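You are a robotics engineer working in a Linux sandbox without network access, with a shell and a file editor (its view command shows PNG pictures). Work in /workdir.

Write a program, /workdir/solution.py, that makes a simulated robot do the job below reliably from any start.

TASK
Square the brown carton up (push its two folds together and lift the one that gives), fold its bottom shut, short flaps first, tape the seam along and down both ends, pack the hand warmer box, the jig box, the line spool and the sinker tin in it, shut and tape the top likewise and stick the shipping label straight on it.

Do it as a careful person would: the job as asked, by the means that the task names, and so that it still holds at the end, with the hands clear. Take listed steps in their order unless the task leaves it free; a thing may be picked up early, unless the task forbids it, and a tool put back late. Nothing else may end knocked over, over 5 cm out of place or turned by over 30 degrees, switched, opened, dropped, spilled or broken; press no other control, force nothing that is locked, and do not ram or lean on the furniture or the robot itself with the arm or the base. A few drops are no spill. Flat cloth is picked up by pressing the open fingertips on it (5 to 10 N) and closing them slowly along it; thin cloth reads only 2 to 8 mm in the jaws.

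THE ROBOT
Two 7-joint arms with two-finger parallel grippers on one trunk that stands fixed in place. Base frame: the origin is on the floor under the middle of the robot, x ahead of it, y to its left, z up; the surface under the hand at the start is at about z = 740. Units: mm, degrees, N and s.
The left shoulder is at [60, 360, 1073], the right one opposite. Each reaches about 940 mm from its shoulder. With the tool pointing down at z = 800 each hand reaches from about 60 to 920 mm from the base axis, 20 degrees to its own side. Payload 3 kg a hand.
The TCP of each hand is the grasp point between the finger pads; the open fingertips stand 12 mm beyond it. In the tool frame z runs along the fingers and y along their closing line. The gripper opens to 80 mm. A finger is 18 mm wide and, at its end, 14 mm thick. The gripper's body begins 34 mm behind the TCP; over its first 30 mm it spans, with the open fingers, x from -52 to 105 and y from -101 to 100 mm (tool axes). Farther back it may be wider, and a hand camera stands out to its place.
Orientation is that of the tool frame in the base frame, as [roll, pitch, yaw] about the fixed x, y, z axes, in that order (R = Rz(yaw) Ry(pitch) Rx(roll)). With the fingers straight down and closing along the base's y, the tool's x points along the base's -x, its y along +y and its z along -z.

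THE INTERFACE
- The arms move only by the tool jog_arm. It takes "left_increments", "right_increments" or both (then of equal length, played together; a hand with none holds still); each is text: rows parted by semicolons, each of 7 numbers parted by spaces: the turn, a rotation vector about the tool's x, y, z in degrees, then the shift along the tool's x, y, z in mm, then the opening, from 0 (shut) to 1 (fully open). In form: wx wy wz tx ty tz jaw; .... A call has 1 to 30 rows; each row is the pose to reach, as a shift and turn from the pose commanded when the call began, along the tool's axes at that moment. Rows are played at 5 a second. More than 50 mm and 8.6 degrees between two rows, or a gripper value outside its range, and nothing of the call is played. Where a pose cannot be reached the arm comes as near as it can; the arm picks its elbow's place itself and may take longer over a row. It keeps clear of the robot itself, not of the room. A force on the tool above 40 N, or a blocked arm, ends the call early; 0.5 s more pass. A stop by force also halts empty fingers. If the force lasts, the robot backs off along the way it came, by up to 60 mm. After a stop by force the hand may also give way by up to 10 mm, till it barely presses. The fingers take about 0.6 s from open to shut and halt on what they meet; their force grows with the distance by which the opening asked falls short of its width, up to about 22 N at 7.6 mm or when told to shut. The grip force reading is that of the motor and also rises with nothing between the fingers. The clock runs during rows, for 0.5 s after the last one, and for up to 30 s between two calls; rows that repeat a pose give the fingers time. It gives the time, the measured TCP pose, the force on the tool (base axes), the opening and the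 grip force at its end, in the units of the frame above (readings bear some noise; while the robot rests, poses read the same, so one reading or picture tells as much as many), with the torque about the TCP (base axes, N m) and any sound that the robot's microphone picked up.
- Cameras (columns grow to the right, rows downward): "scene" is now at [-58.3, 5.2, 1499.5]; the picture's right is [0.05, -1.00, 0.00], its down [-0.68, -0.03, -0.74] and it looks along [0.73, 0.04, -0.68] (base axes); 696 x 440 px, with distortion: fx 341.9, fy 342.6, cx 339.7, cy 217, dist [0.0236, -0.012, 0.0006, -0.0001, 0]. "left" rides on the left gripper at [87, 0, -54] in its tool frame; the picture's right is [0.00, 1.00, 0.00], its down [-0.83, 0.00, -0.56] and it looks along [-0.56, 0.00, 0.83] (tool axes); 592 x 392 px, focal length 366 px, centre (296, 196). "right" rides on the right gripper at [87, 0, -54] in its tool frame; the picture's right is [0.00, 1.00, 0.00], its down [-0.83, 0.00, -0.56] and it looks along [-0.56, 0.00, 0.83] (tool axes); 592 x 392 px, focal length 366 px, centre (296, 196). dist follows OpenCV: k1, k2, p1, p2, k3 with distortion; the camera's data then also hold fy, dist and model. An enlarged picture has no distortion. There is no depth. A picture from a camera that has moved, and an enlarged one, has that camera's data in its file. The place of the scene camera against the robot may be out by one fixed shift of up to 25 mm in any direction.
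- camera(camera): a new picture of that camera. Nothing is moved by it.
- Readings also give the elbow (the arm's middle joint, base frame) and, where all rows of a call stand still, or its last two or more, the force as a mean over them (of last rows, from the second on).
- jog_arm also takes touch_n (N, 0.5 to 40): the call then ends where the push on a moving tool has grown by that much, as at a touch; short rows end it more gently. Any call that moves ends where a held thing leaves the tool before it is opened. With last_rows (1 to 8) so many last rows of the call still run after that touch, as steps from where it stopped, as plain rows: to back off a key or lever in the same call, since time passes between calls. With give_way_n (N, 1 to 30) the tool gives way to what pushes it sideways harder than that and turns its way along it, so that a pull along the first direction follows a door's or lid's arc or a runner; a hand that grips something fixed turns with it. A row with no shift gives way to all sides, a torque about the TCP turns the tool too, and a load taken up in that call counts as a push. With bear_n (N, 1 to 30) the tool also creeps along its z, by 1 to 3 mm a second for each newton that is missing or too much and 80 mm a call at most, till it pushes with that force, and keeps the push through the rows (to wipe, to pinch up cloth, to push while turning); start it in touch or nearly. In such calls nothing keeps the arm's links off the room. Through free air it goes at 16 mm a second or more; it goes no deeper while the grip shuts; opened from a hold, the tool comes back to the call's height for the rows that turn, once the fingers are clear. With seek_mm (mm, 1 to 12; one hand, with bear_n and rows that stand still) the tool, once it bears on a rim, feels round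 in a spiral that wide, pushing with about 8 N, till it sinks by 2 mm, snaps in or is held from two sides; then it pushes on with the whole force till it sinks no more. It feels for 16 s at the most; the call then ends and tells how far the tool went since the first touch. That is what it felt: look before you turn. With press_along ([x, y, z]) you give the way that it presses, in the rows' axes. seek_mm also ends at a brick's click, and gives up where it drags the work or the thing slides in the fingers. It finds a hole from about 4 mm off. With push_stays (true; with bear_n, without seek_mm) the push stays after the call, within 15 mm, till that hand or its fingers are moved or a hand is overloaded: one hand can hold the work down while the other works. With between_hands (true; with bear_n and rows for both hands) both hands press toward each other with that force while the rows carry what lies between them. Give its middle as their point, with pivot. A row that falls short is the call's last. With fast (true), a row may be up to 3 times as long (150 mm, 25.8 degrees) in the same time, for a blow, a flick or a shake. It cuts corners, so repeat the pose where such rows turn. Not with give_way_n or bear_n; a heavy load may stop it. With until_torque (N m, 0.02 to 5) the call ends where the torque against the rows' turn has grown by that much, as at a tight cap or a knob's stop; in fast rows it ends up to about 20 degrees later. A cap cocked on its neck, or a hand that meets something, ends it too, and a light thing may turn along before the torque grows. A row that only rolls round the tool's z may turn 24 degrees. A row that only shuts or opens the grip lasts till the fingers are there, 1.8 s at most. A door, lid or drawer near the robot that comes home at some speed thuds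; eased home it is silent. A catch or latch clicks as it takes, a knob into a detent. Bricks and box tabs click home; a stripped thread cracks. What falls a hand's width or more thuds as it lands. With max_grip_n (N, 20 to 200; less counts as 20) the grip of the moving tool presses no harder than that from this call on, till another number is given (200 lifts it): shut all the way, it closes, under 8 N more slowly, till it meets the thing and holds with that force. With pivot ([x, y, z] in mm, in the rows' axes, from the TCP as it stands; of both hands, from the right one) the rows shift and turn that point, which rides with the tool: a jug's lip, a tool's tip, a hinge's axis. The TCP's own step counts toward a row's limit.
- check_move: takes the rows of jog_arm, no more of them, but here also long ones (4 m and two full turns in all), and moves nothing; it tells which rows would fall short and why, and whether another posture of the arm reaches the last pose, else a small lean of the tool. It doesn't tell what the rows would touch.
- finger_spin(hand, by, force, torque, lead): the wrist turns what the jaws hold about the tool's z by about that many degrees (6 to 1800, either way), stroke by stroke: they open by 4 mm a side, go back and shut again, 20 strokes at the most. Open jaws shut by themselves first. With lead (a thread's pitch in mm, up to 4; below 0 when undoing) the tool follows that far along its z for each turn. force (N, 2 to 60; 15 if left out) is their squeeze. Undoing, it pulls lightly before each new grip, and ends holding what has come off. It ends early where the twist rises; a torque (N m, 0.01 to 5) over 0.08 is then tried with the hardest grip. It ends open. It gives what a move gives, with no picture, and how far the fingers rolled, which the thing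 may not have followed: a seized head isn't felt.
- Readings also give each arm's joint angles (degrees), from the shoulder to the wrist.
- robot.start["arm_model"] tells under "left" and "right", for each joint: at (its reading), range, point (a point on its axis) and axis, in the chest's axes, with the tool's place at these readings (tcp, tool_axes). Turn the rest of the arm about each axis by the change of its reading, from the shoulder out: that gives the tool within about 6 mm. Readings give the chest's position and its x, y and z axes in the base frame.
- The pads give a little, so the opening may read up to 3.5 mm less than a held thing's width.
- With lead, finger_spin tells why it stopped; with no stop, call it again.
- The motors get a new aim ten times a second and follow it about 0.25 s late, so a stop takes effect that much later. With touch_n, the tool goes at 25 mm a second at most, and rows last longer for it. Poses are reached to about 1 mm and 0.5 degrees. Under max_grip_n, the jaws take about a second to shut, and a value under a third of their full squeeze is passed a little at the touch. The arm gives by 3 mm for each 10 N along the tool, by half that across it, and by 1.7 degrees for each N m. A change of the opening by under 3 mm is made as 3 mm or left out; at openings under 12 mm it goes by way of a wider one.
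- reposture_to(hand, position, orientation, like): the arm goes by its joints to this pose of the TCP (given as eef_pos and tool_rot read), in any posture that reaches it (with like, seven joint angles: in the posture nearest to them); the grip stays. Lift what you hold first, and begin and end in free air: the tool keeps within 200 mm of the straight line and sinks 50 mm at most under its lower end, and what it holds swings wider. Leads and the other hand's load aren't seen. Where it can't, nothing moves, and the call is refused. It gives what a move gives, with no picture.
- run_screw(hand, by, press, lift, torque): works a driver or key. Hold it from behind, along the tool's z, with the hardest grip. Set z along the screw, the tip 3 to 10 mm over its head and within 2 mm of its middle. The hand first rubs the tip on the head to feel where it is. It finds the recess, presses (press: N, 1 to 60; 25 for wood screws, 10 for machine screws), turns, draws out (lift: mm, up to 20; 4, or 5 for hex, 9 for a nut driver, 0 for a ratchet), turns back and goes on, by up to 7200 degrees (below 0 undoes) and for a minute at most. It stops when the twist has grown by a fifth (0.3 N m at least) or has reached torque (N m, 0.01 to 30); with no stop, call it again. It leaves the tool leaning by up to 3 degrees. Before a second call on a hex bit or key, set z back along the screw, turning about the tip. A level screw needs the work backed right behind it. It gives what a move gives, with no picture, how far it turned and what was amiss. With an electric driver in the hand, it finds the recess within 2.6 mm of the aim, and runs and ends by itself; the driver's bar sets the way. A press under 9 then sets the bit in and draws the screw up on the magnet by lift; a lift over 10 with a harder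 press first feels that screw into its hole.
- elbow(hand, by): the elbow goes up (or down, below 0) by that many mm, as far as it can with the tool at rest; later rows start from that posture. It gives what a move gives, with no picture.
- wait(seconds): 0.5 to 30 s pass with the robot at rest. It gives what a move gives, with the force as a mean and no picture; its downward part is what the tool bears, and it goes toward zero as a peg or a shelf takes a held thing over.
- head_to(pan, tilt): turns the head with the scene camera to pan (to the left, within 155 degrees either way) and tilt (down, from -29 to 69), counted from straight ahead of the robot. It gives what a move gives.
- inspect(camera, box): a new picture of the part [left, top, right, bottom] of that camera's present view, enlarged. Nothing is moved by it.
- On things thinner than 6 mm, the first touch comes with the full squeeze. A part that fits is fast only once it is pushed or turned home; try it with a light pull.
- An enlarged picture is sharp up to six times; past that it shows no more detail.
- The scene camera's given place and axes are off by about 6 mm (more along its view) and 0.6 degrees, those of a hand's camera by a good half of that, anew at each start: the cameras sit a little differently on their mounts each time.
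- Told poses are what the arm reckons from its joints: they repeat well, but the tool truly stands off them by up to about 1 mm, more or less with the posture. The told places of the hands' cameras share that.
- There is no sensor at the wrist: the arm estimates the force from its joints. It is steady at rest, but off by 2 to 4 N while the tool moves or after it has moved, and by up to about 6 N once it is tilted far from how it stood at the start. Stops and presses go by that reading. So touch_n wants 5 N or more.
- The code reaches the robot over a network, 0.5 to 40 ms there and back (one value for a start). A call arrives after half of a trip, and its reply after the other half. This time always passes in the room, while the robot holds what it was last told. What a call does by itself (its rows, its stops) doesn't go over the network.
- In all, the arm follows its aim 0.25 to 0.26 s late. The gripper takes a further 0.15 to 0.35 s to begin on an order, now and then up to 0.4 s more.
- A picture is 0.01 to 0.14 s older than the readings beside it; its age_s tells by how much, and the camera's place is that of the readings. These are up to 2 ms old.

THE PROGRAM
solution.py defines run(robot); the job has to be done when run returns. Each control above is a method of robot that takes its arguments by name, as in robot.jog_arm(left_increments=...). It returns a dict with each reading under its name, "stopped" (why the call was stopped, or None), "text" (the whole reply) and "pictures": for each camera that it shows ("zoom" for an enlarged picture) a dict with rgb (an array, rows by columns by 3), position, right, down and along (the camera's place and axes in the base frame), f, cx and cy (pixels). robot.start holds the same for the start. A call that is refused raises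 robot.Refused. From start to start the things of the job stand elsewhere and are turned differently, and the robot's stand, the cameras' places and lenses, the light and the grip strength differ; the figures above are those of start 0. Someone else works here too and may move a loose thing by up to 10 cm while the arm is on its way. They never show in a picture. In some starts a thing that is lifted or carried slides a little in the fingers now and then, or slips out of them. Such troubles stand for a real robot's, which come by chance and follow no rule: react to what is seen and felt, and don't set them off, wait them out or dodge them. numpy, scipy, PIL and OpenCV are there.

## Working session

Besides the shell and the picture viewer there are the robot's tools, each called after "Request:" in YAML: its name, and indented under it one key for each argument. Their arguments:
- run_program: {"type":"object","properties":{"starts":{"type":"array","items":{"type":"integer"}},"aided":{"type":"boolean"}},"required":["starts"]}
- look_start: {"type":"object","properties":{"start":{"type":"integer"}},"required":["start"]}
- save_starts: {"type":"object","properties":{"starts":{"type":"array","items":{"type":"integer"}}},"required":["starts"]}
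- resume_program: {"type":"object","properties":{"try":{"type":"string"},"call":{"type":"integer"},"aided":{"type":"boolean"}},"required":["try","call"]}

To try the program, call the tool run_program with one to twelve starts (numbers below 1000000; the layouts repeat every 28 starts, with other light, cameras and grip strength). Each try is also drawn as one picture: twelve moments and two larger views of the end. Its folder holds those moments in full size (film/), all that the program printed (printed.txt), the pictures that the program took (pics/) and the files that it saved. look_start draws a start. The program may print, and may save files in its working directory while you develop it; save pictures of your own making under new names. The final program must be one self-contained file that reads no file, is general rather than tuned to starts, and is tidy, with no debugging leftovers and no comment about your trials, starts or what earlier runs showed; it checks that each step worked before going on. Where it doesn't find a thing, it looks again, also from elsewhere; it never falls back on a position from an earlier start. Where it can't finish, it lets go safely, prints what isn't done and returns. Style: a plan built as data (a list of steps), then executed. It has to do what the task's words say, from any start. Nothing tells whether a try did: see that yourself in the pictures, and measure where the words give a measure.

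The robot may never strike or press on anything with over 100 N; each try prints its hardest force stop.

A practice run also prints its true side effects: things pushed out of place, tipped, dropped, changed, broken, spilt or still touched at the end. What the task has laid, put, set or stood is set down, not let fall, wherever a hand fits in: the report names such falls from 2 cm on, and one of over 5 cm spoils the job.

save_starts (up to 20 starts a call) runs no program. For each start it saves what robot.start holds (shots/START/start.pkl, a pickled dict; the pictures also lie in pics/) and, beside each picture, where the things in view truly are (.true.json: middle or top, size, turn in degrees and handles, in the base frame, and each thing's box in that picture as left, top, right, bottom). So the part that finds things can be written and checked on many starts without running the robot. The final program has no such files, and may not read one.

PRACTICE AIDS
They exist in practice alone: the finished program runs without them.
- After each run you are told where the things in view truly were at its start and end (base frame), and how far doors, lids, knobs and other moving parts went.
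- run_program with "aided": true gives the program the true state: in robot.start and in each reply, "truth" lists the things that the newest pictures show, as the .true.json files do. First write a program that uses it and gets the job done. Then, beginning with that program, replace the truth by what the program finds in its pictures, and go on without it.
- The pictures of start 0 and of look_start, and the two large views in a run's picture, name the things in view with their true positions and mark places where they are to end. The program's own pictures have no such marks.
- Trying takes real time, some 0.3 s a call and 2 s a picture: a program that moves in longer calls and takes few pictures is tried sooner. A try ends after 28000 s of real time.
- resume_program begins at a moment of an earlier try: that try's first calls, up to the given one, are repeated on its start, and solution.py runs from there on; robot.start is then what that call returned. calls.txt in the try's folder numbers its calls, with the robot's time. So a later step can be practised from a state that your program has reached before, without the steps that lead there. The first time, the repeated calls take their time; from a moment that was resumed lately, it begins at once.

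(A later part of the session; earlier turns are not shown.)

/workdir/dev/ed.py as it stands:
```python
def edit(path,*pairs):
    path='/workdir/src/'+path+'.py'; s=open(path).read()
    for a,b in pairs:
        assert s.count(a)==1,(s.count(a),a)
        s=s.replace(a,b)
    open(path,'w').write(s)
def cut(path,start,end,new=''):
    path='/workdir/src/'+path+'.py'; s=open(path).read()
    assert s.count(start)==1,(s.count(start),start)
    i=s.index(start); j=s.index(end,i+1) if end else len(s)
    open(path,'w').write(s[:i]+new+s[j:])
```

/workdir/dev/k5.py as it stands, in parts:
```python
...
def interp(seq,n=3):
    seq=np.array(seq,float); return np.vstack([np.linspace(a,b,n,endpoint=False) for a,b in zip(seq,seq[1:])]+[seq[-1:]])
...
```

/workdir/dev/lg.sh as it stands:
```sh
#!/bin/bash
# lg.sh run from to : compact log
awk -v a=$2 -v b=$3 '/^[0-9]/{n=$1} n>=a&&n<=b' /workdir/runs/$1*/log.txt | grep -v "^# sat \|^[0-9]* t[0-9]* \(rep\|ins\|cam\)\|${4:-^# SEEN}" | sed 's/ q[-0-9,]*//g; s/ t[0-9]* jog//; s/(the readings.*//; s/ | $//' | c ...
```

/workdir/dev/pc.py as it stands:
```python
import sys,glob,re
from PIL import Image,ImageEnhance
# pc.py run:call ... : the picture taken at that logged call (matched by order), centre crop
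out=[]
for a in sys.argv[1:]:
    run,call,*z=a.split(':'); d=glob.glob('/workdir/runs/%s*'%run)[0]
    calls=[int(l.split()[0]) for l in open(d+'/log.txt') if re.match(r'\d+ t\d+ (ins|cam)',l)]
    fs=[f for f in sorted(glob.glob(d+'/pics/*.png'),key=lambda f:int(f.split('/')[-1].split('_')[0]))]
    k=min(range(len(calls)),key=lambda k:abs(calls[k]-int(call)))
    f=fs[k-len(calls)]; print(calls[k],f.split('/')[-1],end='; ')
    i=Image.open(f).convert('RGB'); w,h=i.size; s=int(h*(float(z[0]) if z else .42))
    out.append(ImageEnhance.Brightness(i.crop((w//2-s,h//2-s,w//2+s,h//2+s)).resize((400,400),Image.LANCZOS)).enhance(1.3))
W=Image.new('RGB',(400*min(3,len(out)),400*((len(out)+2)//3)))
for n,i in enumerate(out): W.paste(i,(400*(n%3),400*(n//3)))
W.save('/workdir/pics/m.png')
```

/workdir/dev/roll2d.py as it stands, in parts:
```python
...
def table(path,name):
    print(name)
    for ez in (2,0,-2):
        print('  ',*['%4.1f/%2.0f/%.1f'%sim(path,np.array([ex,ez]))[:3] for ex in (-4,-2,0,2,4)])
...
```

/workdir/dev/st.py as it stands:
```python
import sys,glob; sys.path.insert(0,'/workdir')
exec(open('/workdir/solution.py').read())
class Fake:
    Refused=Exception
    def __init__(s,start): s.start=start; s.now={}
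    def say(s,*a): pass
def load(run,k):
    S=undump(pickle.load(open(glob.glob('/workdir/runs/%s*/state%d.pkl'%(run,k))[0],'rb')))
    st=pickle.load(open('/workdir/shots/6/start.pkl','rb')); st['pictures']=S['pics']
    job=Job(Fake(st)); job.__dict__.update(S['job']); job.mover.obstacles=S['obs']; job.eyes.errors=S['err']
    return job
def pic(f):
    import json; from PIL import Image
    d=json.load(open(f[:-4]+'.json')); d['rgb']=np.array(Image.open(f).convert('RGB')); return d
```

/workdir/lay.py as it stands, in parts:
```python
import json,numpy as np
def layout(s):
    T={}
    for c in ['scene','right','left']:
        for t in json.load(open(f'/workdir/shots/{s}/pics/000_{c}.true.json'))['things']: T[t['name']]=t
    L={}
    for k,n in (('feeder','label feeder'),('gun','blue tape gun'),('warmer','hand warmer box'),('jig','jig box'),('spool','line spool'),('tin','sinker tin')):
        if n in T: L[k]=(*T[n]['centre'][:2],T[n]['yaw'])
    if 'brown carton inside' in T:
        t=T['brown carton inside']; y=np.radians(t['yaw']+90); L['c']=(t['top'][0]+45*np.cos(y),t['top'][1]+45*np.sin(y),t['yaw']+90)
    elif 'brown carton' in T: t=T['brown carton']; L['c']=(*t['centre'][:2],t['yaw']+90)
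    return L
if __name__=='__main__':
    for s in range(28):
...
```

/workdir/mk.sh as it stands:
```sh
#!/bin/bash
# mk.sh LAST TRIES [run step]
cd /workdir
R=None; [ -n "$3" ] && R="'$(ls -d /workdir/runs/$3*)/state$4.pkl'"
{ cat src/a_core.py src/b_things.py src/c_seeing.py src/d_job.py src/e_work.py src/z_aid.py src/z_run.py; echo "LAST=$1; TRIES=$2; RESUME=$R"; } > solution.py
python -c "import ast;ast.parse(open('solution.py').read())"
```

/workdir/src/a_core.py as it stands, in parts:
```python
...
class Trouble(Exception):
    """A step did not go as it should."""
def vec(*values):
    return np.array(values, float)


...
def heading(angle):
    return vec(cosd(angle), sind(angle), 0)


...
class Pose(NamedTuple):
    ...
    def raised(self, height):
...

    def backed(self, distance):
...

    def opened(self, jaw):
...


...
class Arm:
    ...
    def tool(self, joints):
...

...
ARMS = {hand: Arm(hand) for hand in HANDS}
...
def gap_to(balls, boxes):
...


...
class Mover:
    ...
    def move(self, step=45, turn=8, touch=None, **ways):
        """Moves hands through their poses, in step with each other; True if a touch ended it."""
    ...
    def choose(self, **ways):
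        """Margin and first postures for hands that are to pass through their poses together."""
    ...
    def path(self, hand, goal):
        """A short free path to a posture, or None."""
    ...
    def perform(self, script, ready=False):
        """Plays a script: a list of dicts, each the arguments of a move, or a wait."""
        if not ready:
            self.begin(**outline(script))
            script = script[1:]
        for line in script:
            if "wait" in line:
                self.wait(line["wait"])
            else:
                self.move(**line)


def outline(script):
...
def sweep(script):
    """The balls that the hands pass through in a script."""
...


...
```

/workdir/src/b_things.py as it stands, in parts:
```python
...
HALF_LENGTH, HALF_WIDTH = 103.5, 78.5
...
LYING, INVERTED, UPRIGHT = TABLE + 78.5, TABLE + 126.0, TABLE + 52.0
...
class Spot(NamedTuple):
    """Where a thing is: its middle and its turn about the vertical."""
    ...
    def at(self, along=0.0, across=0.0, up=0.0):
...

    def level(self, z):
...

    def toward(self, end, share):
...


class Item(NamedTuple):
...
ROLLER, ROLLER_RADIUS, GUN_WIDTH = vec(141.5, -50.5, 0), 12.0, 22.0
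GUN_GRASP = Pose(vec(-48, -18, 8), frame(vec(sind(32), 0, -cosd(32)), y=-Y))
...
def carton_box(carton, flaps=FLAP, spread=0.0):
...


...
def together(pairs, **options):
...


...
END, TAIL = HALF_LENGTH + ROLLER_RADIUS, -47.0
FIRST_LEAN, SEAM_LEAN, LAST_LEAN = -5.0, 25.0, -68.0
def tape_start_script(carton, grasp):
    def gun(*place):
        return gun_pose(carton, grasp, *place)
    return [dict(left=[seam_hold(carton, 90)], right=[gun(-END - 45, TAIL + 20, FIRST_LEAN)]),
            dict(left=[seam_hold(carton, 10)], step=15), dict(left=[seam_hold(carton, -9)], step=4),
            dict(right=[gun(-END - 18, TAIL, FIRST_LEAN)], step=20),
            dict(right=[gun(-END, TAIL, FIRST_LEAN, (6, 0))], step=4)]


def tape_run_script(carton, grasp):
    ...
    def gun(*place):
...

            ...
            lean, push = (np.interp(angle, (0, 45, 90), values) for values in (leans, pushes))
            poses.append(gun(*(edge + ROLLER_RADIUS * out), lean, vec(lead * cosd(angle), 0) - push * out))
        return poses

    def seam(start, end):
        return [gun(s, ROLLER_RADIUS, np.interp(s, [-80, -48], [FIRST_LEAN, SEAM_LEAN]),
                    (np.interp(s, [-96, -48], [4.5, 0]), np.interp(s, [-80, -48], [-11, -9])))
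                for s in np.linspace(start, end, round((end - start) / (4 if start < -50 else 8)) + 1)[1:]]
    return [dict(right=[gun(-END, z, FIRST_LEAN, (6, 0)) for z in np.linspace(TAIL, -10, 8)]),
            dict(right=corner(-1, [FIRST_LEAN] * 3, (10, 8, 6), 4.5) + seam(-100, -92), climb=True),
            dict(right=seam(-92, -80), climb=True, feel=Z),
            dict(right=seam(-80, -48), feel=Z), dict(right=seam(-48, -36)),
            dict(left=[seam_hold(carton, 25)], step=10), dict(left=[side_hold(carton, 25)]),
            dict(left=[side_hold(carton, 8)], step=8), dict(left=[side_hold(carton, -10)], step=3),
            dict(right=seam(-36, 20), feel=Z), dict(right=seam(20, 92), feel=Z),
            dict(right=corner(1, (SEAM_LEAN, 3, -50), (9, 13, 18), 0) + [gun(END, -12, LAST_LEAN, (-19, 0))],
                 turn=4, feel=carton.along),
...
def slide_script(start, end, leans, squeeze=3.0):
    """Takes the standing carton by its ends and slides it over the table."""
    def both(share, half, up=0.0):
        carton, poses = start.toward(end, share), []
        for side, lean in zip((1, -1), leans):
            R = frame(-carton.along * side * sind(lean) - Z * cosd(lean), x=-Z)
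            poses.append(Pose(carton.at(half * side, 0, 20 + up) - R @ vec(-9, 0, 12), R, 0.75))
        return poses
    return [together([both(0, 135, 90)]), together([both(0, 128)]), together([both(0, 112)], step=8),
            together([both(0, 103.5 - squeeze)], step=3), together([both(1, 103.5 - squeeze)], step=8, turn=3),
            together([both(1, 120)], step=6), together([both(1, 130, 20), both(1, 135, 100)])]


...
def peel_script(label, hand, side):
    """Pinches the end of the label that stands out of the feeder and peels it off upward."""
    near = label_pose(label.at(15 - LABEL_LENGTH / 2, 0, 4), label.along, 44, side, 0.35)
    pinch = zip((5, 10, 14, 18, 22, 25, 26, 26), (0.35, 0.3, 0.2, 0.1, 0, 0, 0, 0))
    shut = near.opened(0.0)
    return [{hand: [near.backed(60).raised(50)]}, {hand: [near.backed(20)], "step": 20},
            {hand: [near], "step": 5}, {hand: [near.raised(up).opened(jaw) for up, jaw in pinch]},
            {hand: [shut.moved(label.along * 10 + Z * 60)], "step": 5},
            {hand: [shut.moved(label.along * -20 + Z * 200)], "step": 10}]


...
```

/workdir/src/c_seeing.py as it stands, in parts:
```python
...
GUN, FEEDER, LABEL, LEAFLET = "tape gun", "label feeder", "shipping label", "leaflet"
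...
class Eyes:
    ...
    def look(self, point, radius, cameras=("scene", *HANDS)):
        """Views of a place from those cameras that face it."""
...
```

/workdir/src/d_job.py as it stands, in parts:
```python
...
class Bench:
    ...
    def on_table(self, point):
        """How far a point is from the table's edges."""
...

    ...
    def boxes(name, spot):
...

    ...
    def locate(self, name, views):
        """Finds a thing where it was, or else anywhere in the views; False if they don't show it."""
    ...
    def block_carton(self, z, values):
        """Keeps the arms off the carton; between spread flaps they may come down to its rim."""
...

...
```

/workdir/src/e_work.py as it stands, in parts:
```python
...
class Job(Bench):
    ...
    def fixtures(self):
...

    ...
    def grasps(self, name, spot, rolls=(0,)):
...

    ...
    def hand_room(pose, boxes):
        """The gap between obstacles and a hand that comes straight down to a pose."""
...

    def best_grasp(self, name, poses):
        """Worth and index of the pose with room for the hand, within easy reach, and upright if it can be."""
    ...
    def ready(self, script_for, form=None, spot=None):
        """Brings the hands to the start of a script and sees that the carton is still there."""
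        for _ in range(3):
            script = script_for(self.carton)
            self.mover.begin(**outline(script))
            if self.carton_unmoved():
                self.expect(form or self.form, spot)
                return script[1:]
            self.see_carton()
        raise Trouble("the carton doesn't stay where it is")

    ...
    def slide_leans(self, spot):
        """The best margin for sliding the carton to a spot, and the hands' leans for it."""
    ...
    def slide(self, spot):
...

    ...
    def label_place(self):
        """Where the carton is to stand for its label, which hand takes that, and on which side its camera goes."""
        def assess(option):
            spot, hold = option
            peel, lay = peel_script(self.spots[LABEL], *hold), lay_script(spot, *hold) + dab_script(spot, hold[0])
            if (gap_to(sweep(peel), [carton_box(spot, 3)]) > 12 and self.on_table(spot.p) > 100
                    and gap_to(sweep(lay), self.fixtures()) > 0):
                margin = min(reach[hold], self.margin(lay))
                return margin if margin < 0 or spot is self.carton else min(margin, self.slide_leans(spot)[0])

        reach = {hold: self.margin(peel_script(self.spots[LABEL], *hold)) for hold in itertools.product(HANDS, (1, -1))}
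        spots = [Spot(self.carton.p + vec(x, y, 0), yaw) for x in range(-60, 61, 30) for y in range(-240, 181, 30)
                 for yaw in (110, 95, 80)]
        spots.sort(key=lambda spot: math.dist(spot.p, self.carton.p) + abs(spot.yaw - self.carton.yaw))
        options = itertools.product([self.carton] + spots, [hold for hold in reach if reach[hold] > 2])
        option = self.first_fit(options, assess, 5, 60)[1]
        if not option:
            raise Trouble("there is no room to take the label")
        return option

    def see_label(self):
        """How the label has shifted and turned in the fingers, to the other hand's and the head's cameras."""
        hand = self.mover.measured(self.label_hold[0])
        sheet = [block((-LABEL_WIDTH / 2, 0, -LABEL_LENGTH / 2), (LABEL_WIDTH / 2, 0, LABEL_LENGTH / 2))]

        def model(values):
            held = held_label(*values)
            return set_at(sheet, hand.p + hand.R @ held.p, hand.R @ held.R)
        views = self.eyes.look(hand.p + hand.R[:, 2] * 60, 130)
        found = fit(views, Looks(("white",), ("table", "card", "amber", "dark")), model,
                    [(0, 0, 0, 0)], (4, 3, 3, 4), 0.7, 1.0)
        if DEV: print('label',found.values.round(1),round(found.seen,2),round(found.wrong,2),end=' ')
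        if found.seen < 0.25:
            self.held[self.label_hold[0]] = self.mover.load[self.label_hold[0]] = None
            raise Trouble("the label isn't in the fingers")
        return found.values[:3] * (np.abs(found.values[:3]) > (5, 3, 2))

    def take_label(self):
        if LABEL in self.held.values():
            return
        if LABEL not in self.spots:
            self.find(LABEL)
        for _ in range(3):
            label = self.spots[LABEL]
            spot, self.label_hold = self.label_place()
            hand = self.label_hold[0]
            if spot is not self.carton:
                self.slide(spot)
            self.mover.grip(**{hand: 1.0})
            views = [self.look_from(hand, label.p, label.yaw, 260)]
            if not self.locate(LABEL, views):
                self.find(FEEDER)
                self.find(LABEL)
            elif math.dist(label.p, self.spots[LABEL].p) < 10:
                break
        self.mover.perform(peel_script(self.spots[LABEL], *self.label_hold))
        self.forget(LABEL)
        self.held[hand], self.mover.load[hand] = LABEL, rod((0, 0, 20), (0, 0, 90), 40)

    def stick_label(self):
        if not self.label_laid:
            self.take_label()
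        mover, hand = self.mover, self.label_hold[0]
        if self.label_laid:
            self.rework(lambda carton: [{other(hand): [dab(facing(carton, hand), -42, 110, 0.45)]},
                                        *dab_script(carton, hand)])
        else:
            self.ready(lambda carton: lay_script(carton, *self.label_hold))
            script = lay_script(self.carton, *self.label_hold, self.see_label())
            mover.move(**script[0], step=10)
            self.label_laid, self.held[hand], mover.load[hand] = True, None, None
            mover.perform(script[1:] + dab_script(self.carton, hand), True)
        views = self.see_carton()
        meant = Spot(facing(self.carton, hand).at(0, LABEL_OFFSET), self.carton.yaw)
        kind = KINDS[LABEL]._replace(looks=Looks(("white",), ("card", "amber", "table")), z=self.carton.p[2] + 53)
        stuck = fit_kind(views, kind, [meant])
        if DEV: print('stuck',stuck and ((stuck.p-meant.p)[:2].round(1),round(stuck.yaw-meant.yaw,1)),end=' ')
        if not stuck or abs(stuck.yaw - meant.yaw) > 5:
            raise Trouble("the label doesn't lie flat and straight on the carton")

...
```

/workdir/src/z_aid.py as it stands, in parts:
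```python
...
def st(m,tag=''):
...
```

View /workdir/pics/m.png

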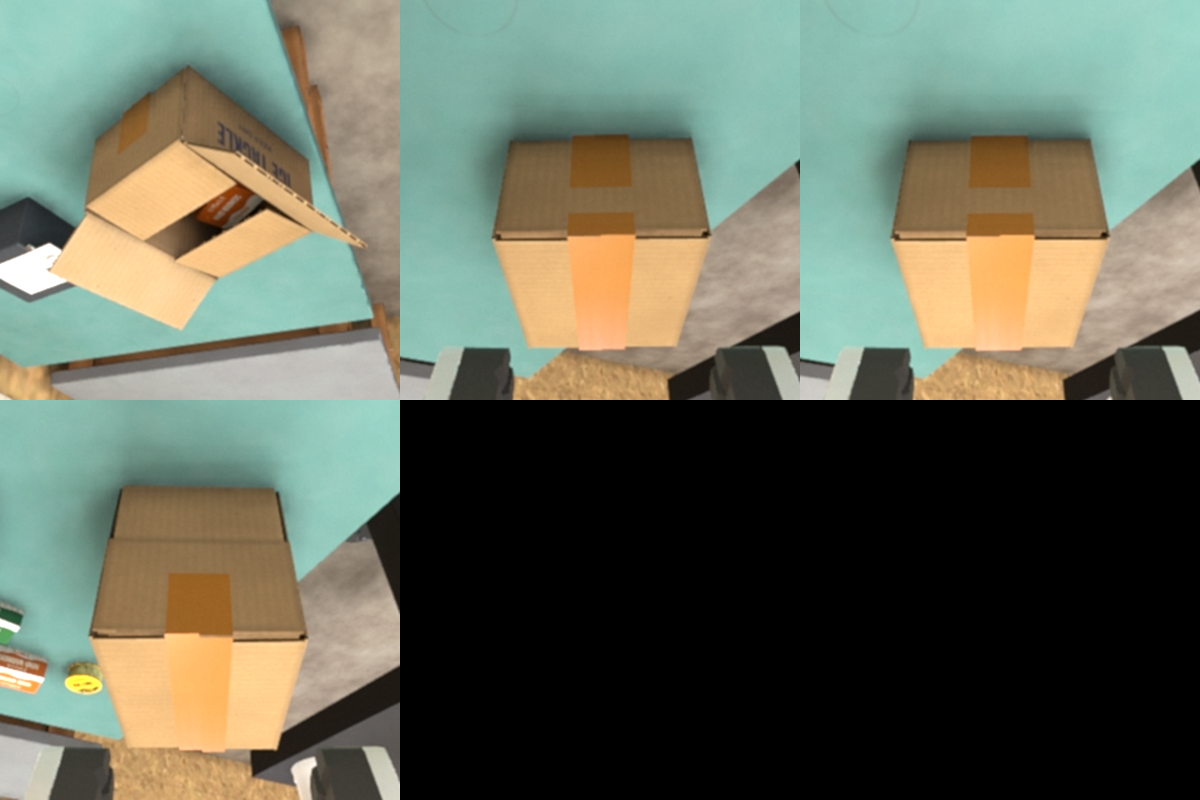

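```bash
cd /workdir && python - <<'E'
exec(open('/workdir/dev/st.py').read())
import re
def show(run):
    L=open(glob.glob('runs/%s/log.txt'%run)[0]).read().split('\n'); c=None; on=0
    for l in L:
        if l.startswith('#   C'): v=l.split(); cc=Spot(vec(float(v[2]),float(v[3]),0),float(v[4]))
        if l.startswith('# STEP'): step=int(l.split()[2]); on=0
        m=re.match(r'(\d+) t\d+ jog (r\d+) q([-0-9,]+) \| L.* F(\S+) g\S+ R (\S+) F(\S+) g(\d+) \|(.*)',l)
        if m and step in (6,17) and 20<int(m[7])<27:
            p=vec(*eval(m[5])); R=ARMS['right'].tool(vec(*eval(m[3]))).R; c=cc.level(INVERTED if step==6 else UPRIGHT)
            A=np.column_stack([c.along,c.across,Z]); ro=(p+R@GUN_GRASP.R.T@(ROLLER-GUN_GRASP.p)-c.at(up=53))@A
            if ro[0]<-85 and ro[0]>-150 and ro[2]<30 and abs(ro[1])<20 and on<5: on+=1; print(run,step,m[1],m[2],ro.round(),(vec(*eval(m[6]))@A).round(),m[7],m[8][:30])
show('067_start3'); show('067_start2')
E
python dev/pc.py 067_start2:547 067_start7:526 065_start0:549 065_start1:523 065_start8:578 067_start4:315
```

```text
067_start3 6 167 r2 [-134.   -6.  -47.] [-1.  0. -6.] 22  
067_start3 6 168 r7 [-111.   -8.  -46.] [-4.  0. -5.] 22  heard: rip
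067_start3 6 169 r8 [-117.   -8.  -10.] [-3.  2. -5.] 22  
067_start3 6 170 r11 [-93.  -8.  13.] [-3.  2.  2.] 23  heard: rip
067_start3 6 171 r1 [-87.  -9.  14.] [ 1.  0. -2.] 22  
067_start3 17 499 r2 [-133.    1.  -47.] [ 0. -1. -6.] 22  
067_start3 17 500 r7 [-115.   -1.  -47.] [-3.  2. -5.] 22  
067_start3 17 501 r8 [-115.    1.  -10.] [-3.  1. -5.] 22  
067_start3 17 502 r11 [-94.  -1.  12.] [-4. -0.  2.] 23  heard: rip
067_start3 17 503 r1 [-87.   1.  13.] [ 0.  0. -1.] 22  
067_start2 6 205 r2 [-131.    2.  -46.] [ 1. -0. -7.] 22  
067_start2 6 206 r7 [-116.    1.  -46.] [-3. -1. -7.] 22  heard: rip
067_start2 6 207 r8 [-115.   -1.  -10.] [-3. -1. -6.] 22  heard: rip
067_start2 6 208 r11 [-88.  -3.  12.] [1. 0. 1.] 22  heard: rip
067_start2 17 505 r2 [-133.   -1.  -47.] [ 1.  2. -7.] 22  
067_start2 17 506 r7 [-113.   -1.  -47.] [-1.  0. -7.] 22  
067_start2 17 507 r8 [-114.    1.  -10.] [-3.  2. -9.] 22  heard: rip
067_start2 17 508 r11 [-88.   1.  12.] [-0.  3.  0.] 22  heard: rip
547 599_right.png; 527 579_right.png; 550 602_right.png; 524 574_right.png; 579 634_right.png; 316 358_right.png; 
```

View /workdir/pics/m.png

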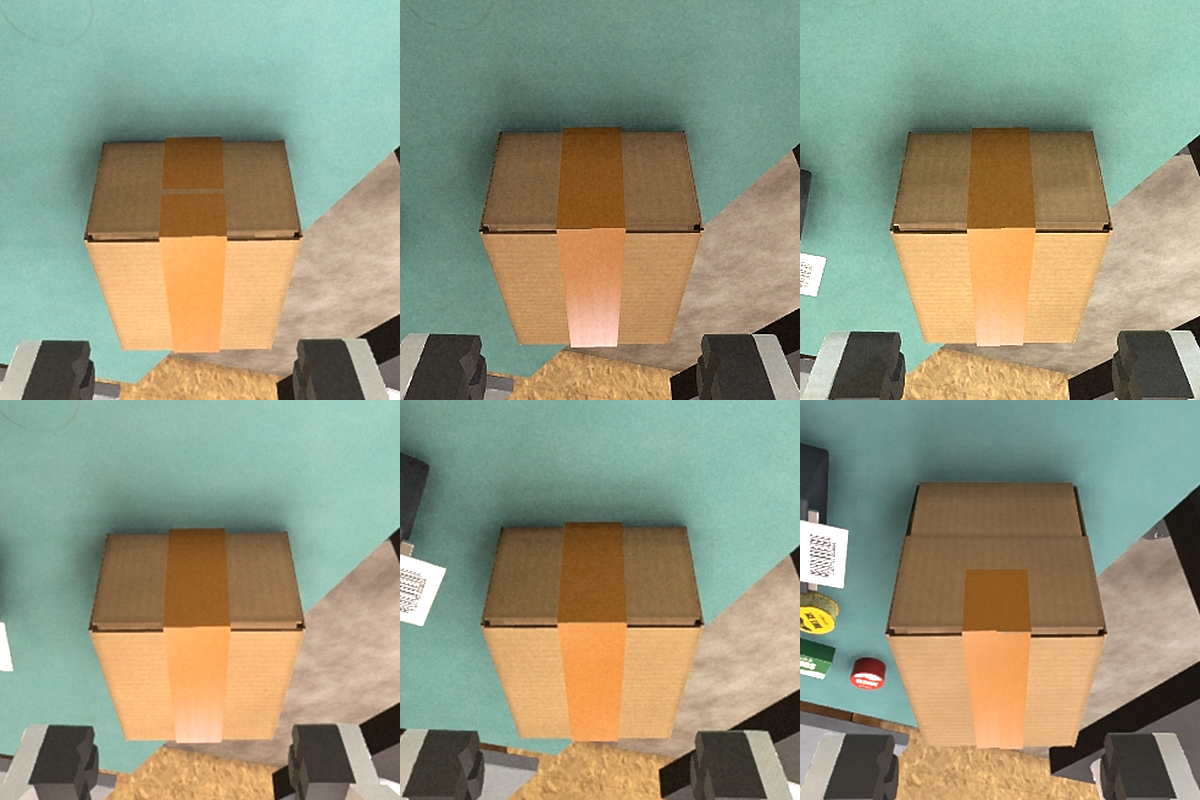

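```bash
cd /workdir && python - <<'E'
import sys; sys.path.insert(0,'dev')
from ed import *
edit('b_things',
('dict(right=[gun(-END, TAIL, FIRST_LEAN, (6, 0))], step=4)]','dict(right=[gun(-END, TAIL, FIRST_LEAN, (10, 0))], step=4)]'),
('''    return [dict(right=[gun(-END, z, FIRST_LEAN, (6, 0)) for z in np.linspace(TAIL, -10, 8)]),''',
'''    return [dict(right=[gun(-END, z, FIRST_LEAN, (np.interp(z, [-16, -8], [10, 7]), 0))
                        for z in np.linspace(TAIL, -10, 8)]),'''),
('''    return [{hand: [near.backed(60).raised(50)]}, {hand: [near.backed(20)], "step": 20},
            {hand: [near], "step": 5}, {hand: [near.raised(up).opened(jaw) for up, jaw in pinch]},''',
'''    return [{hand: [near.backed(60).raised(50)]}, {hand: [near.backed(20), near], "touch": 12},
            {hand: [near.raised(up).opened(jaw) for up, jaw in pinch]},'''))
edit('a_core',
('''            else:
                self.move(**line)
''','''            elif self.move(**line):
                raise Trouble("a hand ran into something")
'''))
cut('e_work','        spots = [Spot(self.carton.p + vec(x, y, 0), yaw) for x in range(-60, 61, 30)','        options = itertools.product([self.carton]',
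'''        spots = [Spot(self.carton.p + heading(yaw) * shift, yaw)
                 for shift in range(-260, 201, 20) for yaw in (135, 120, 110, 100, 90, 80, 70)]
        spots.sort(key=lambda spot: math.dist(spot.p, self.carton.p) + 1.5 * abs(spot.yaw - self.carton.yaw))
''')
edit('e_work',
('''            if (gap_to(sweep(peel), [carton_box(spot, 3)]) > 12 and self.on_table(spot.p) > 100
                    and gap_to(sweep(lay), self.fixtures()) > 0):
                margin = min(reach[hold], self.margin(lay))
                return margin if margin < 0 or spot is self.carton else min(margin, self.slide_leans(spot)[0])
''','''            spare = 0 if spot is self.carton else 10
            if (gap_to(sweep(peel), [carton_box(spot, 3)]) > 10 + spare and self.on_table(spot.p) > 90 + spare
                    and gap_to(sweep(lay), self.fixtures()) > spare):
                margin = min(reach[hold], self.margin(lay))
                return margin + 4 if margin < 0 or not spare else min(margin, self.slide_leans(spot)[0])
'''),
('''        if found.seen < 0.25:
''','''        if found.seen < 0.25 or found.wrong > 0.1 or (np.abs(found.values) > (25, 20, 20, 35)).any():
'''),
('''        for _ in range(3):
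            label = self.spots[LABEL]
            spot, self.label_hold = self.label_place()
            hand = self.label_hold[0]
            if spot is not self.carton:
                self.slide(spot)
            self.mover.grip''','''        for _ in range(5):
            label = self.spots[LABEL]
            spot, self.label_hold = self.label_place()
            hand = self.label_hold[0]
            if spot is not self.carton:
                self.slide(spot)
                continue
            self.mover.grip'''),
('''                break
        self.mover.perform(peel_script''','''                break
        else:
            raise Trouble("the way to the label doesn't come clear")
        self.mover.perform(peel_script'''),
('''        if not stuck or abs(stuck.yaw - meant.yaw) > 5:
''','''        if not stuck or abs(stuck.yaw - meant.yaw) > 5 or math.dist(stuck.p[:2], meant.p[:2]) > 40:
            self.label_laid = not self.locate(LABEL, self.eyes.look(self.spots[FEEDER].p, 130))
'''))
edit('b_things',
('''    """Takes the standing carton by its ends and slides it over the table."""
    def both(share, half, up=0.0):
        carton, poses = start.toward(end, share), []
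''','''    """Takes the standing carton by its ends, turns it and slides it; a heavy one follows only lengthwise."""
    def both(carton, half, up=0.0):
        poses = []
'''),
('''    return [together([both(0, 135, 90)]), together([both(0, 128)]), together([both(0, 112)], step=8),
            together([both(0, 103.5 - squeeze)], step=3), together([both(1, 103.5 - squeeze)], step=8, turn=3),
            together([both(1, 120)], step=6), together([both(1, 130, 20), both(1, 135, 100)])]
''','''    held = HALF_LENGTH - squeeze
    return [together([both(start, 135, 90)]), together([both(start, 128)]), together([both(start, 112)], step=8),
            together([both(start, held)], step=3),
            together([both(start._replace(yaw=end.yaw), held), both(end, held)], step=8, turn=3),
            together([both(end, 120)], step=6), together([both(end, 130, 20), both(end, 135, 100)])]
'''))
E
./mk.sh 17 1 067_start3 17; cat runs/067_start3/log.txt | grep -A1 "STEP 17" | cut -c1-40; python -c "
import pickle;print(pickle.load(open('/workdir/runs/067_start3/state17.pkl','rb'))['n'])"; (OMP_NUM_THREADS=1 timeout 560 python dev/all28.py "range(28)" > /tmp/all28.txt 2>&1 &) ; sleep 1
```

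```text
# STEP 17 tape the top
475 t823 jog r4 q1,-28,-20,128,11,77,-89
474
```

Request:
resume_program:
  try: "067_start3"
  call: 474
  aided: true

```text
start 3: the program ran to its end; ended at 930 s after 66 calls; force stops 0; side effects: hand warmer box was let fall 2 cm into its place; jig box was let fall 2 cm into its place; picture: runs/068_start3/film.png
truly, at the start (base frame, mm): brown carton middle [680.0, -193.0, 742.0], turned -91.0 degrees; hand warmer box middle [614.0, -12.0, 757.0], turned -22.0 degrees; brown carton inside top [635.0, -192.0, 818.0], turned -91.0 degrees; jig box middle [824.0, 158.0, 753.0], turned -8.0 degrees; line spool middle [620.0, 108.0, 752.0], turned -127.0 degrees; sinker tin middle [564.0, 214.0, 754.0], turned -3.0 degrees; shipping label middle [887.0, 15.0, 815.0], turned -76.0 degrees; brown carton front bottom flap middle [591.0, -191.0, 742.0], turned to 0.0 degrees (shut 90.0, open 0.0); brown carton left bottom flap middle [595.0, -166.0, 748.0], turned to 0.0 degrees (shut 90.0, open 0.0); brown carton back bottom flap middle [589.0, -341.0, 751.0], turned to 0.0 degrees (shut 90.0, open 0.0); brown carton left wall middle [680.0, -168.0, 748.0], turned to 2.0 degrees (shut 90.0, open 0.0); brown carton back wall middle [677.0, -343.0, 751.0], turned to 178.0 degrees (shut 90.0, open 0.0); brown carton left top flap middle [765.0, -169.0, 748.0], turned to 0.0 degrees (shut 90.0, open 0.0); brown carton front top flap middle [768.0, -194.0, 742.0], turned to 0.0 degrees (shut 90.0, open 0.0); brown carton back top flap middle [766.0, -344.0, 751.0], turned to 0.0 degrees (shut 90.0, open 0.0)
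truly, at the end (base frame, mm): brown carton middle [702.0, -18.0, 792.0], turned -61.0 degrees; hand warmer box middle [622.0, 10.0, 764.0], turned -136.0 degrees; brown carton inside top [635.0, -55.0, 748.0], turned -61.0 degrees; jig box middle [651.0, -110.0, 760.0], turned 47.0 degrees; line spool middle [590.0, -70.0, 758.0], turned -78.0 degrees; sinker tin middle [682.0, -36.0, 759.0], turned -129.0 degrees; shipping label middle [887.0, 15.0, 815.0], turned -76.0 degrees; brown carton right top flap middle [665.0, -112.0, 839.0], turned to 90.0 degrees (shut 90.0, open 0.0); brown carton right wall middle [684.0, -145.0, 792.0], turned to 89.2 degrees (shut 90.0, open 0.0); brown carton back top flap middle [602.0, -75.0, 843.0], turned to 90.2 degrees (shut 90.0, open 0.0); brown carton front top flap middle [669.0, -37.0, 843.0], turned to 90.3 degrees (shut 90.0, open 0.0); brown carton back wall middle [568.0, -93.0, 792.0], turned to 90.8 degrees (shut 90.0, open 0.0); brown carton left top flap middle [605.0, 0.0, 839.0], turned to 90.0 degrees (shut 90.0, open 0.0); blue tape gun middle [796.0, -557.0, 769.0], turned -1.0 degrees; leaflet middle [1084.0, -288.0, 873.0], turned -89.0 degrees; brown carton front bottom flap middle [669.0, -37.0, 742.0], turned to 90.0 degrees (shut 90.0, open 0.0)
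truly, parts that move: brown carton front bottom flap turns from 90 (shut) to 0 (open) degrees: 0 at the start, 0 to 90.3 on the way, 90 at the end; brown carton left bottom flap turns from 90 (shut) to 0 (open) degrees: 0 at the start, 0 to 144.7 on the way, 89.7 at the end; brown carton back bottom flap turns from 90 (shut) to 0 (open) degrees: 0 at the start, -2.9 to 90.3 on the way, 90 at the end; brown carton left wall turns from 90 (shut) to 0 (open) degrees: 2 at the start, 2 to 135.1 on the way, 89.2 at the end; brown carton back wall turns from 90 (shut) to 0 (open) degrees: 178 at the start, 45 to 178 on the way, 90.8 at the end; brown carton left top flap turns from 90 (shut) to 0 (open) degrees: 0 at the start, -79.8 to 138.7 on the way, 90 at the end; brown carton front top flap turns from 90 (shut) to 0 (open) degrees: 0 at the start, -86.1 to 90.3 on the way, 90.3 at the end; brown carton back top flap turns from 90 (shut) to 0 (open) degrees: 0 at the start, -88.4 to 90.3 on the way, 90.2 at the end
slip [ 0.3 -0.1 -1.8] -5.4 climb -0.3 -1.9 -2.6 -4.5 -8.9 -2.3 off -2/46 -2/48 17@474 snap;
```

```bash
cd /workdir; cat /tmp/all28.txt; ls runs | tail -2
```

```text
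 0 c[ 750. -175.] f[884.  51.] site 680,-40,123 m10 sq [-60. -40.] 0 st 11 -45 ly 11 -45 sl 8 label 721,-152,110 l1 14s
 1 c[ 720. -203.] f[865.   4.] site 660,-80,121 m9 sq [-55. -51.] 0 st 18 0 ly 18 0 sl 21 label 660,-200,90 l1 14s
 2 c[ 700. -175.] f[903.  60.] site 650,-60,121 m13 sq - 0 st 17 0 ly 17 0 sl 26 label 704,-210,110 l1 7s
 3 c[ 680. -193.] f[912.  21.] site 630,-60,120 m12 sq - 0 st 23 0 ly 24 0 sl 32 label 630,-180,90 l1 7s
 4 c[ 700. -225.] f[864. -24.] site 640,-60,120 m12 sq [-60.   0.] 0 st 17 0 ly 20 0 sl 16 label 640,-220,90 l1 9s
 5 c[ 700. -275.] f[ 904. -162.] site 650,-60,121 m13 sq [-30.   0.] 0 st 15 0 ly 17 0 sl 15 label 630,-25,120 r1 5s
 6 c[ 700. -125.] f[877.  84.] site 650,-60,121 m13 sq [-45. -20.] 0 st 15 0 ly 17 0 sl 26 label - l1 4s
 7 c[ 700. -175.] f[871. 101.] site 650,-60,121 m13 sq - 0 st 17 0 ly 17 0 sl 26 label - l1 4s
 8 c[ 650. -275.] f[822. -91.] site 590,-60,118 m12 sq [-60.  20.] 0 st 8 0 ly 22 0 sl 11 label 590,80,90 l1 10s
 9 c[ 650. -175.] f[833.  21.] site 600,-60,118 m12 sq [-45. -20.] 0 st 16 0 ly 23 0 sl 31 label 606,-78,110 l1 5s
10 c[ 650. -125.] f[818. 120.] site 600,-60,118 m12 sq [-30. -20.] 0 st 24 0 ly 23 0 sl 31 label 606,-78,110 l1 5s
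11 c[ 700. -275.] f[857.   3.] site 650,-60,121 m13 sq [-30.   0.] 0 st 15 0 ly 17 0 sl 18 label 650,-160,90 l1 8s
12 c[ 700. -175.] f[893.  23.] site 650,-60,121 m13 sq [-30. -20.] 0 st 17 0 ly 17 0 sl 26 label - l1 4s
13 c[ 700. -125.] f[859. 133.] site 650,-60,121 m13 sq - 0 st 17 0 ly 17 0 sl 26 label - l1 4s
14 c[ 699. -167.] f[744.  98.] site 630,-100,120 m12 sq [-41. -44.] 0 st 16 0 ly 10 0 sl 24 label - l1 7s
15 c[ 700. -125.] f[864.  66.] site 650,-60,121 m13 sq [-60. -20.] 0 st 17 0 ly 17 0 sl 26 label 691,-172,110 l1 6s
16 c[ 662. -128.] f[876. 133.] site 620,-60,119 m11 sq - 0 st 26 0 ly 25 0 sl 33 label - l1 4s
17 c[ 650. -275.] f[849. -87.] site 600,-60,118 m12 sq [-30. -20.] 0 st 7 0 ly 23 0 sl 22 label 600,-200,90 l1 7s
18 c[ 577. -214.] f[796. -28.] site 580,-60,118 m11 sq - 0 st 9 0 ly 21 0 sl 13 label 525,90,110 l-1 9s
19 c[ 650. -125.] f[820. 119.] site 600,-60,118 m12 sq - 0 st 29 0 ly 23 0 sl 31 label - l1 4s
20 c[ 600. -225.] f[794. -53.] site 580,-80,118 m11 sq [-45.   0.] 0 st 6 0 ly 18 0 sl 14 label 530,6,120 l-1 10s
21 c[ 700. -125.] f[821.  87.] site 650,-60,121 m13 sq [-15. -60.] 0 st 16 0 ly 16 0 sl 26 label - l1 5s
22 c[ 700. -225.] f[881.  -4.] site 650,-60,121 m13 sq [-45.   0.] 0 st 16 0 ly 17 0 sl 26 label 677,-217,100 l1 9s
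23 c[ 650. -225.] f[838. -38.] site 600,-60,118 m12 sq [-45.   0.] 0 st 13 0 ly 23 0 sl 27 label 600,-180,90 l1 8s
24 c[ 700. -125.] f[901.  44.] site 650,-60,121 m13 sq [-45.   0.] 0 st 16 0 ly 17 0 sl 26 label - l1 6s
25 c[ 650. -225.] f[844.   0.] site 600,-60,118 m12 sq [-30.   0.] 0 st 14 0 ly 23 0 sl 31 label 624,-197,100 l1 8s
26 c[ 650. -225.] f[769. 101.] site 600,-60,118 m12 sq - 0 st 18 0 ly 20 0 sl 31 label 641,-172,110 l1 7s
27 c[ 650. -125.] f[826. 122.] site 600,-60,118 m12 sq - 0 st 29 0 ly 23 0 sl 31 label - l1 4s
067_start7
068_start3
```

```bash
cd /workdir && dev/lg.sh 068_start3 494 512 | cut -c1-110; grep "sat the .* end" runs/068_start3/log.txt | tr '\n' ' '; python dev/pc.py 068_start3:540 068_start3:536 068_start3:537
```

```text
497 l6 | L 604,4,871 F-1,1,2 g48 R 710,-212,1009 F0,0,-6 g22
498 l5 | L 604,4,858 F-3,3,15 g47 R 710,-212,1010 F-0,1,-6 g22
499 r2 | L 604,4,858 F-3,3,16 g47 R 697,-189,990 F-1,-0,-4 g22
500 r8 | L 604,4,858 F-4,3,16 g47 R 684,-163,991 F2,-4,-6 g23 | heard: rip
501 r8 | L 604,4,858 F-4,3,16 g47 R 681,-160,1028 F2,-2,-5 g23 | heard: rip
502 r11 | L 604,4,858 F-3,3,16 g47 R 673,-145,1049 F4,-3,1 g24 | heard: rip
503 r1 | L 604,4,858 F-4,3,16 g47 R 672,-144,1051 F3,-1,1 g24
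504 r3 | L 604,4,858 F-3,3,16 g47 R 666,-134,1051 F1,-1,2 g22 | heard: rip
505 r8 | L 604,4,858 F-3,3,16 g47 R 700,-195,1014 F-1,1,2 g22 | heard: rip
506 r2 | L 604,4,858 F-3,2,16 g47 R 694,-184,1012 F1,-0,3 g22 | heard: rip
507 l4 | L 600,9,884 F1,-0,-3 g48 R 694,-184,1011 F0,0,3 g22
508 l13 | L 654,44,890 F-1,3,-3 g0 R 694,-185,1011 F-1,1,1 g23
509 l3 | L 654,43,873 F-0,3,-2 g0 R 694,-185,1011 F-1,1,2 g23
510 l6 | L 654,43,861 F-5,4,12 g0 R 694,-184,1011 F-1,1,1 g23
511 r7 | L 655,43,861 F-5,4,12 g0 R 667,-135,1011 F-0,1,1 g23 | heard: rip
512 r9 | L 655,43,861 F-4,4,12 g0 R 633,-72,1007 F-2,3,-2 g23 | heard: rip, rip
# sat the left end 23 # sat the right end 25 540 593_right.png; 536 589_zoom.png; 537 590_zoom.png; 
```

View /workdir/pics/m.png

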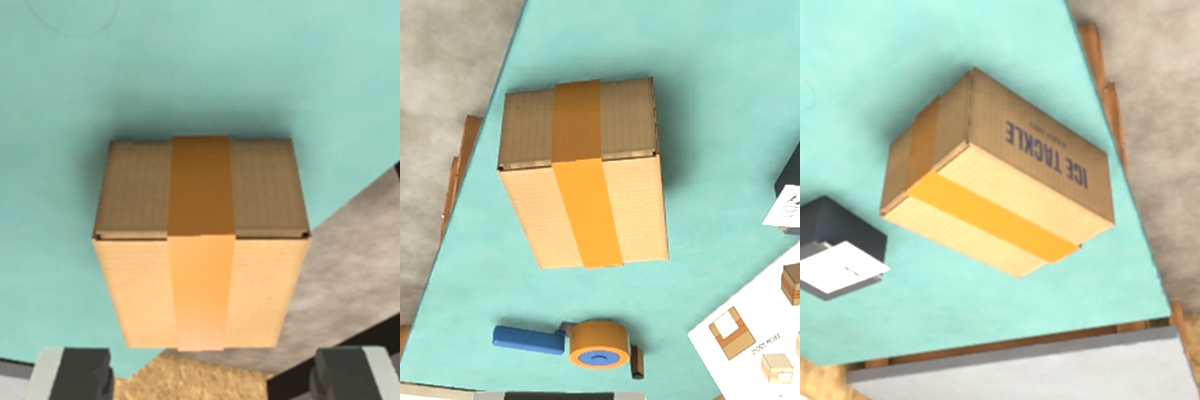

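```bash
cd /workdir && python - <<'E'
exec(open('/workdir/dev/st.py').read())
job=load('067_start4',11); n='hand warmer box'; print(job.spots[n], job.carton)
job.block_carton(job.form.z,(*job.carton.p[:2],job.carton.yaw,job.form.corner,*job.flaps))
P=job.grasps(n,job.spots[n],(0,-9,9,-16,16)); B=job.mover.boxes(ignore=(n,))
for p in P: print(round(job.hand_room(p,B)),round(job.mover.choose(left=[p.raised(130),p])[0]),end=' | ')
print(job.best_grasp(n,P))
E
grep -n "MOVED" runs/067_start4/log.txt | head; sed -n '/STEP 11/,/^410/p' runs/067_start4/log.txt | grep "^[0-9]" | cut -c1-120 | head -8
```

```text
Spot(p=array([ 828.04599889, -540.84820998,  757.        ]), yaw=np.float64(85.0969849015969)) Spot(p=array([634.6654375 , -58.13975276, 792.        ]), yaw=np.float64(114.27825000454307))
67:# MOVED sinker tin 680.0 240.0 754.0 7.0
91:# MOVED hand warmer box 560.0 219.0 757.0 -90.0
146:# MOVED jig box 710.0 -45.0 753.0 -122.0
150:# MOVED jig box 734.0 -43.0 753.0 -122.0
167:# MOVED jig box 736.0 -49.0 753.0 -118.0
216:# MOVED jig box 780.0 243.0 753.0 180.0
553:# MOVED hand warmer box 631.0 -3.0 764.0 -137.0
590:# MOVED jig box 640.0 -114.0 760.0 -137.0
624:# MOVED jig box 646.0 -120.0 760.0 -138.0
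626:# MOVED line spool 593.0 -69.0 758.0 179.0
399 t658 jog r4 q1,-28,-19,128,11,77,-89 | L 466,383,1198 F-2,-0,-1 g0 R 467,-463,1199 F-0,1,-1 g40 | 
400 t660 jog l4 q-2,-31,-8,132,16,75,-83 | L 466,383,1198 F-2,-0,-1 g40 R 467,-463,1199 F-0,1,-1 g40 | 
401 t0 ins {'camera': 'scene', 'box': [229, 138, 434, 296]} |  | 2.80 times; it has an f, cx and cy of its own
402 t0 ins {'camera': 'left', 'box': [122, 67, 477, 340]} |  | 1.44 times; it has an f, cx and cy of its own
403 t0 ins {'camera': 'right', 'box': [99, 50, 469, 335]} |  | 1.38 times; it has an f, cx and cy of its own
404 t0 ins {'camera': 'scene', 'box': [195, 86, 530, 343]} |  | 1.72 times; it has an f, cx and cy of its own
405 t663 jog l4 q-2,-31,-8,132,16,75,-83 | L 466,383,1198 F-2,-0,-1 g76 R 467,-463,1199 F-0,1,-1 g40 | 
406 t665 rep l q-24,-4,27,132,-7,58,-68 d2 | L 540,356,1008 F-2,1,1 g76 R 467,-463,1199 F0,1,-1 g40 | Traceback (most recent call last):
  File "<stdin>", line 5, in <module>
OverflowError: cannot convert float infinity to integer
```

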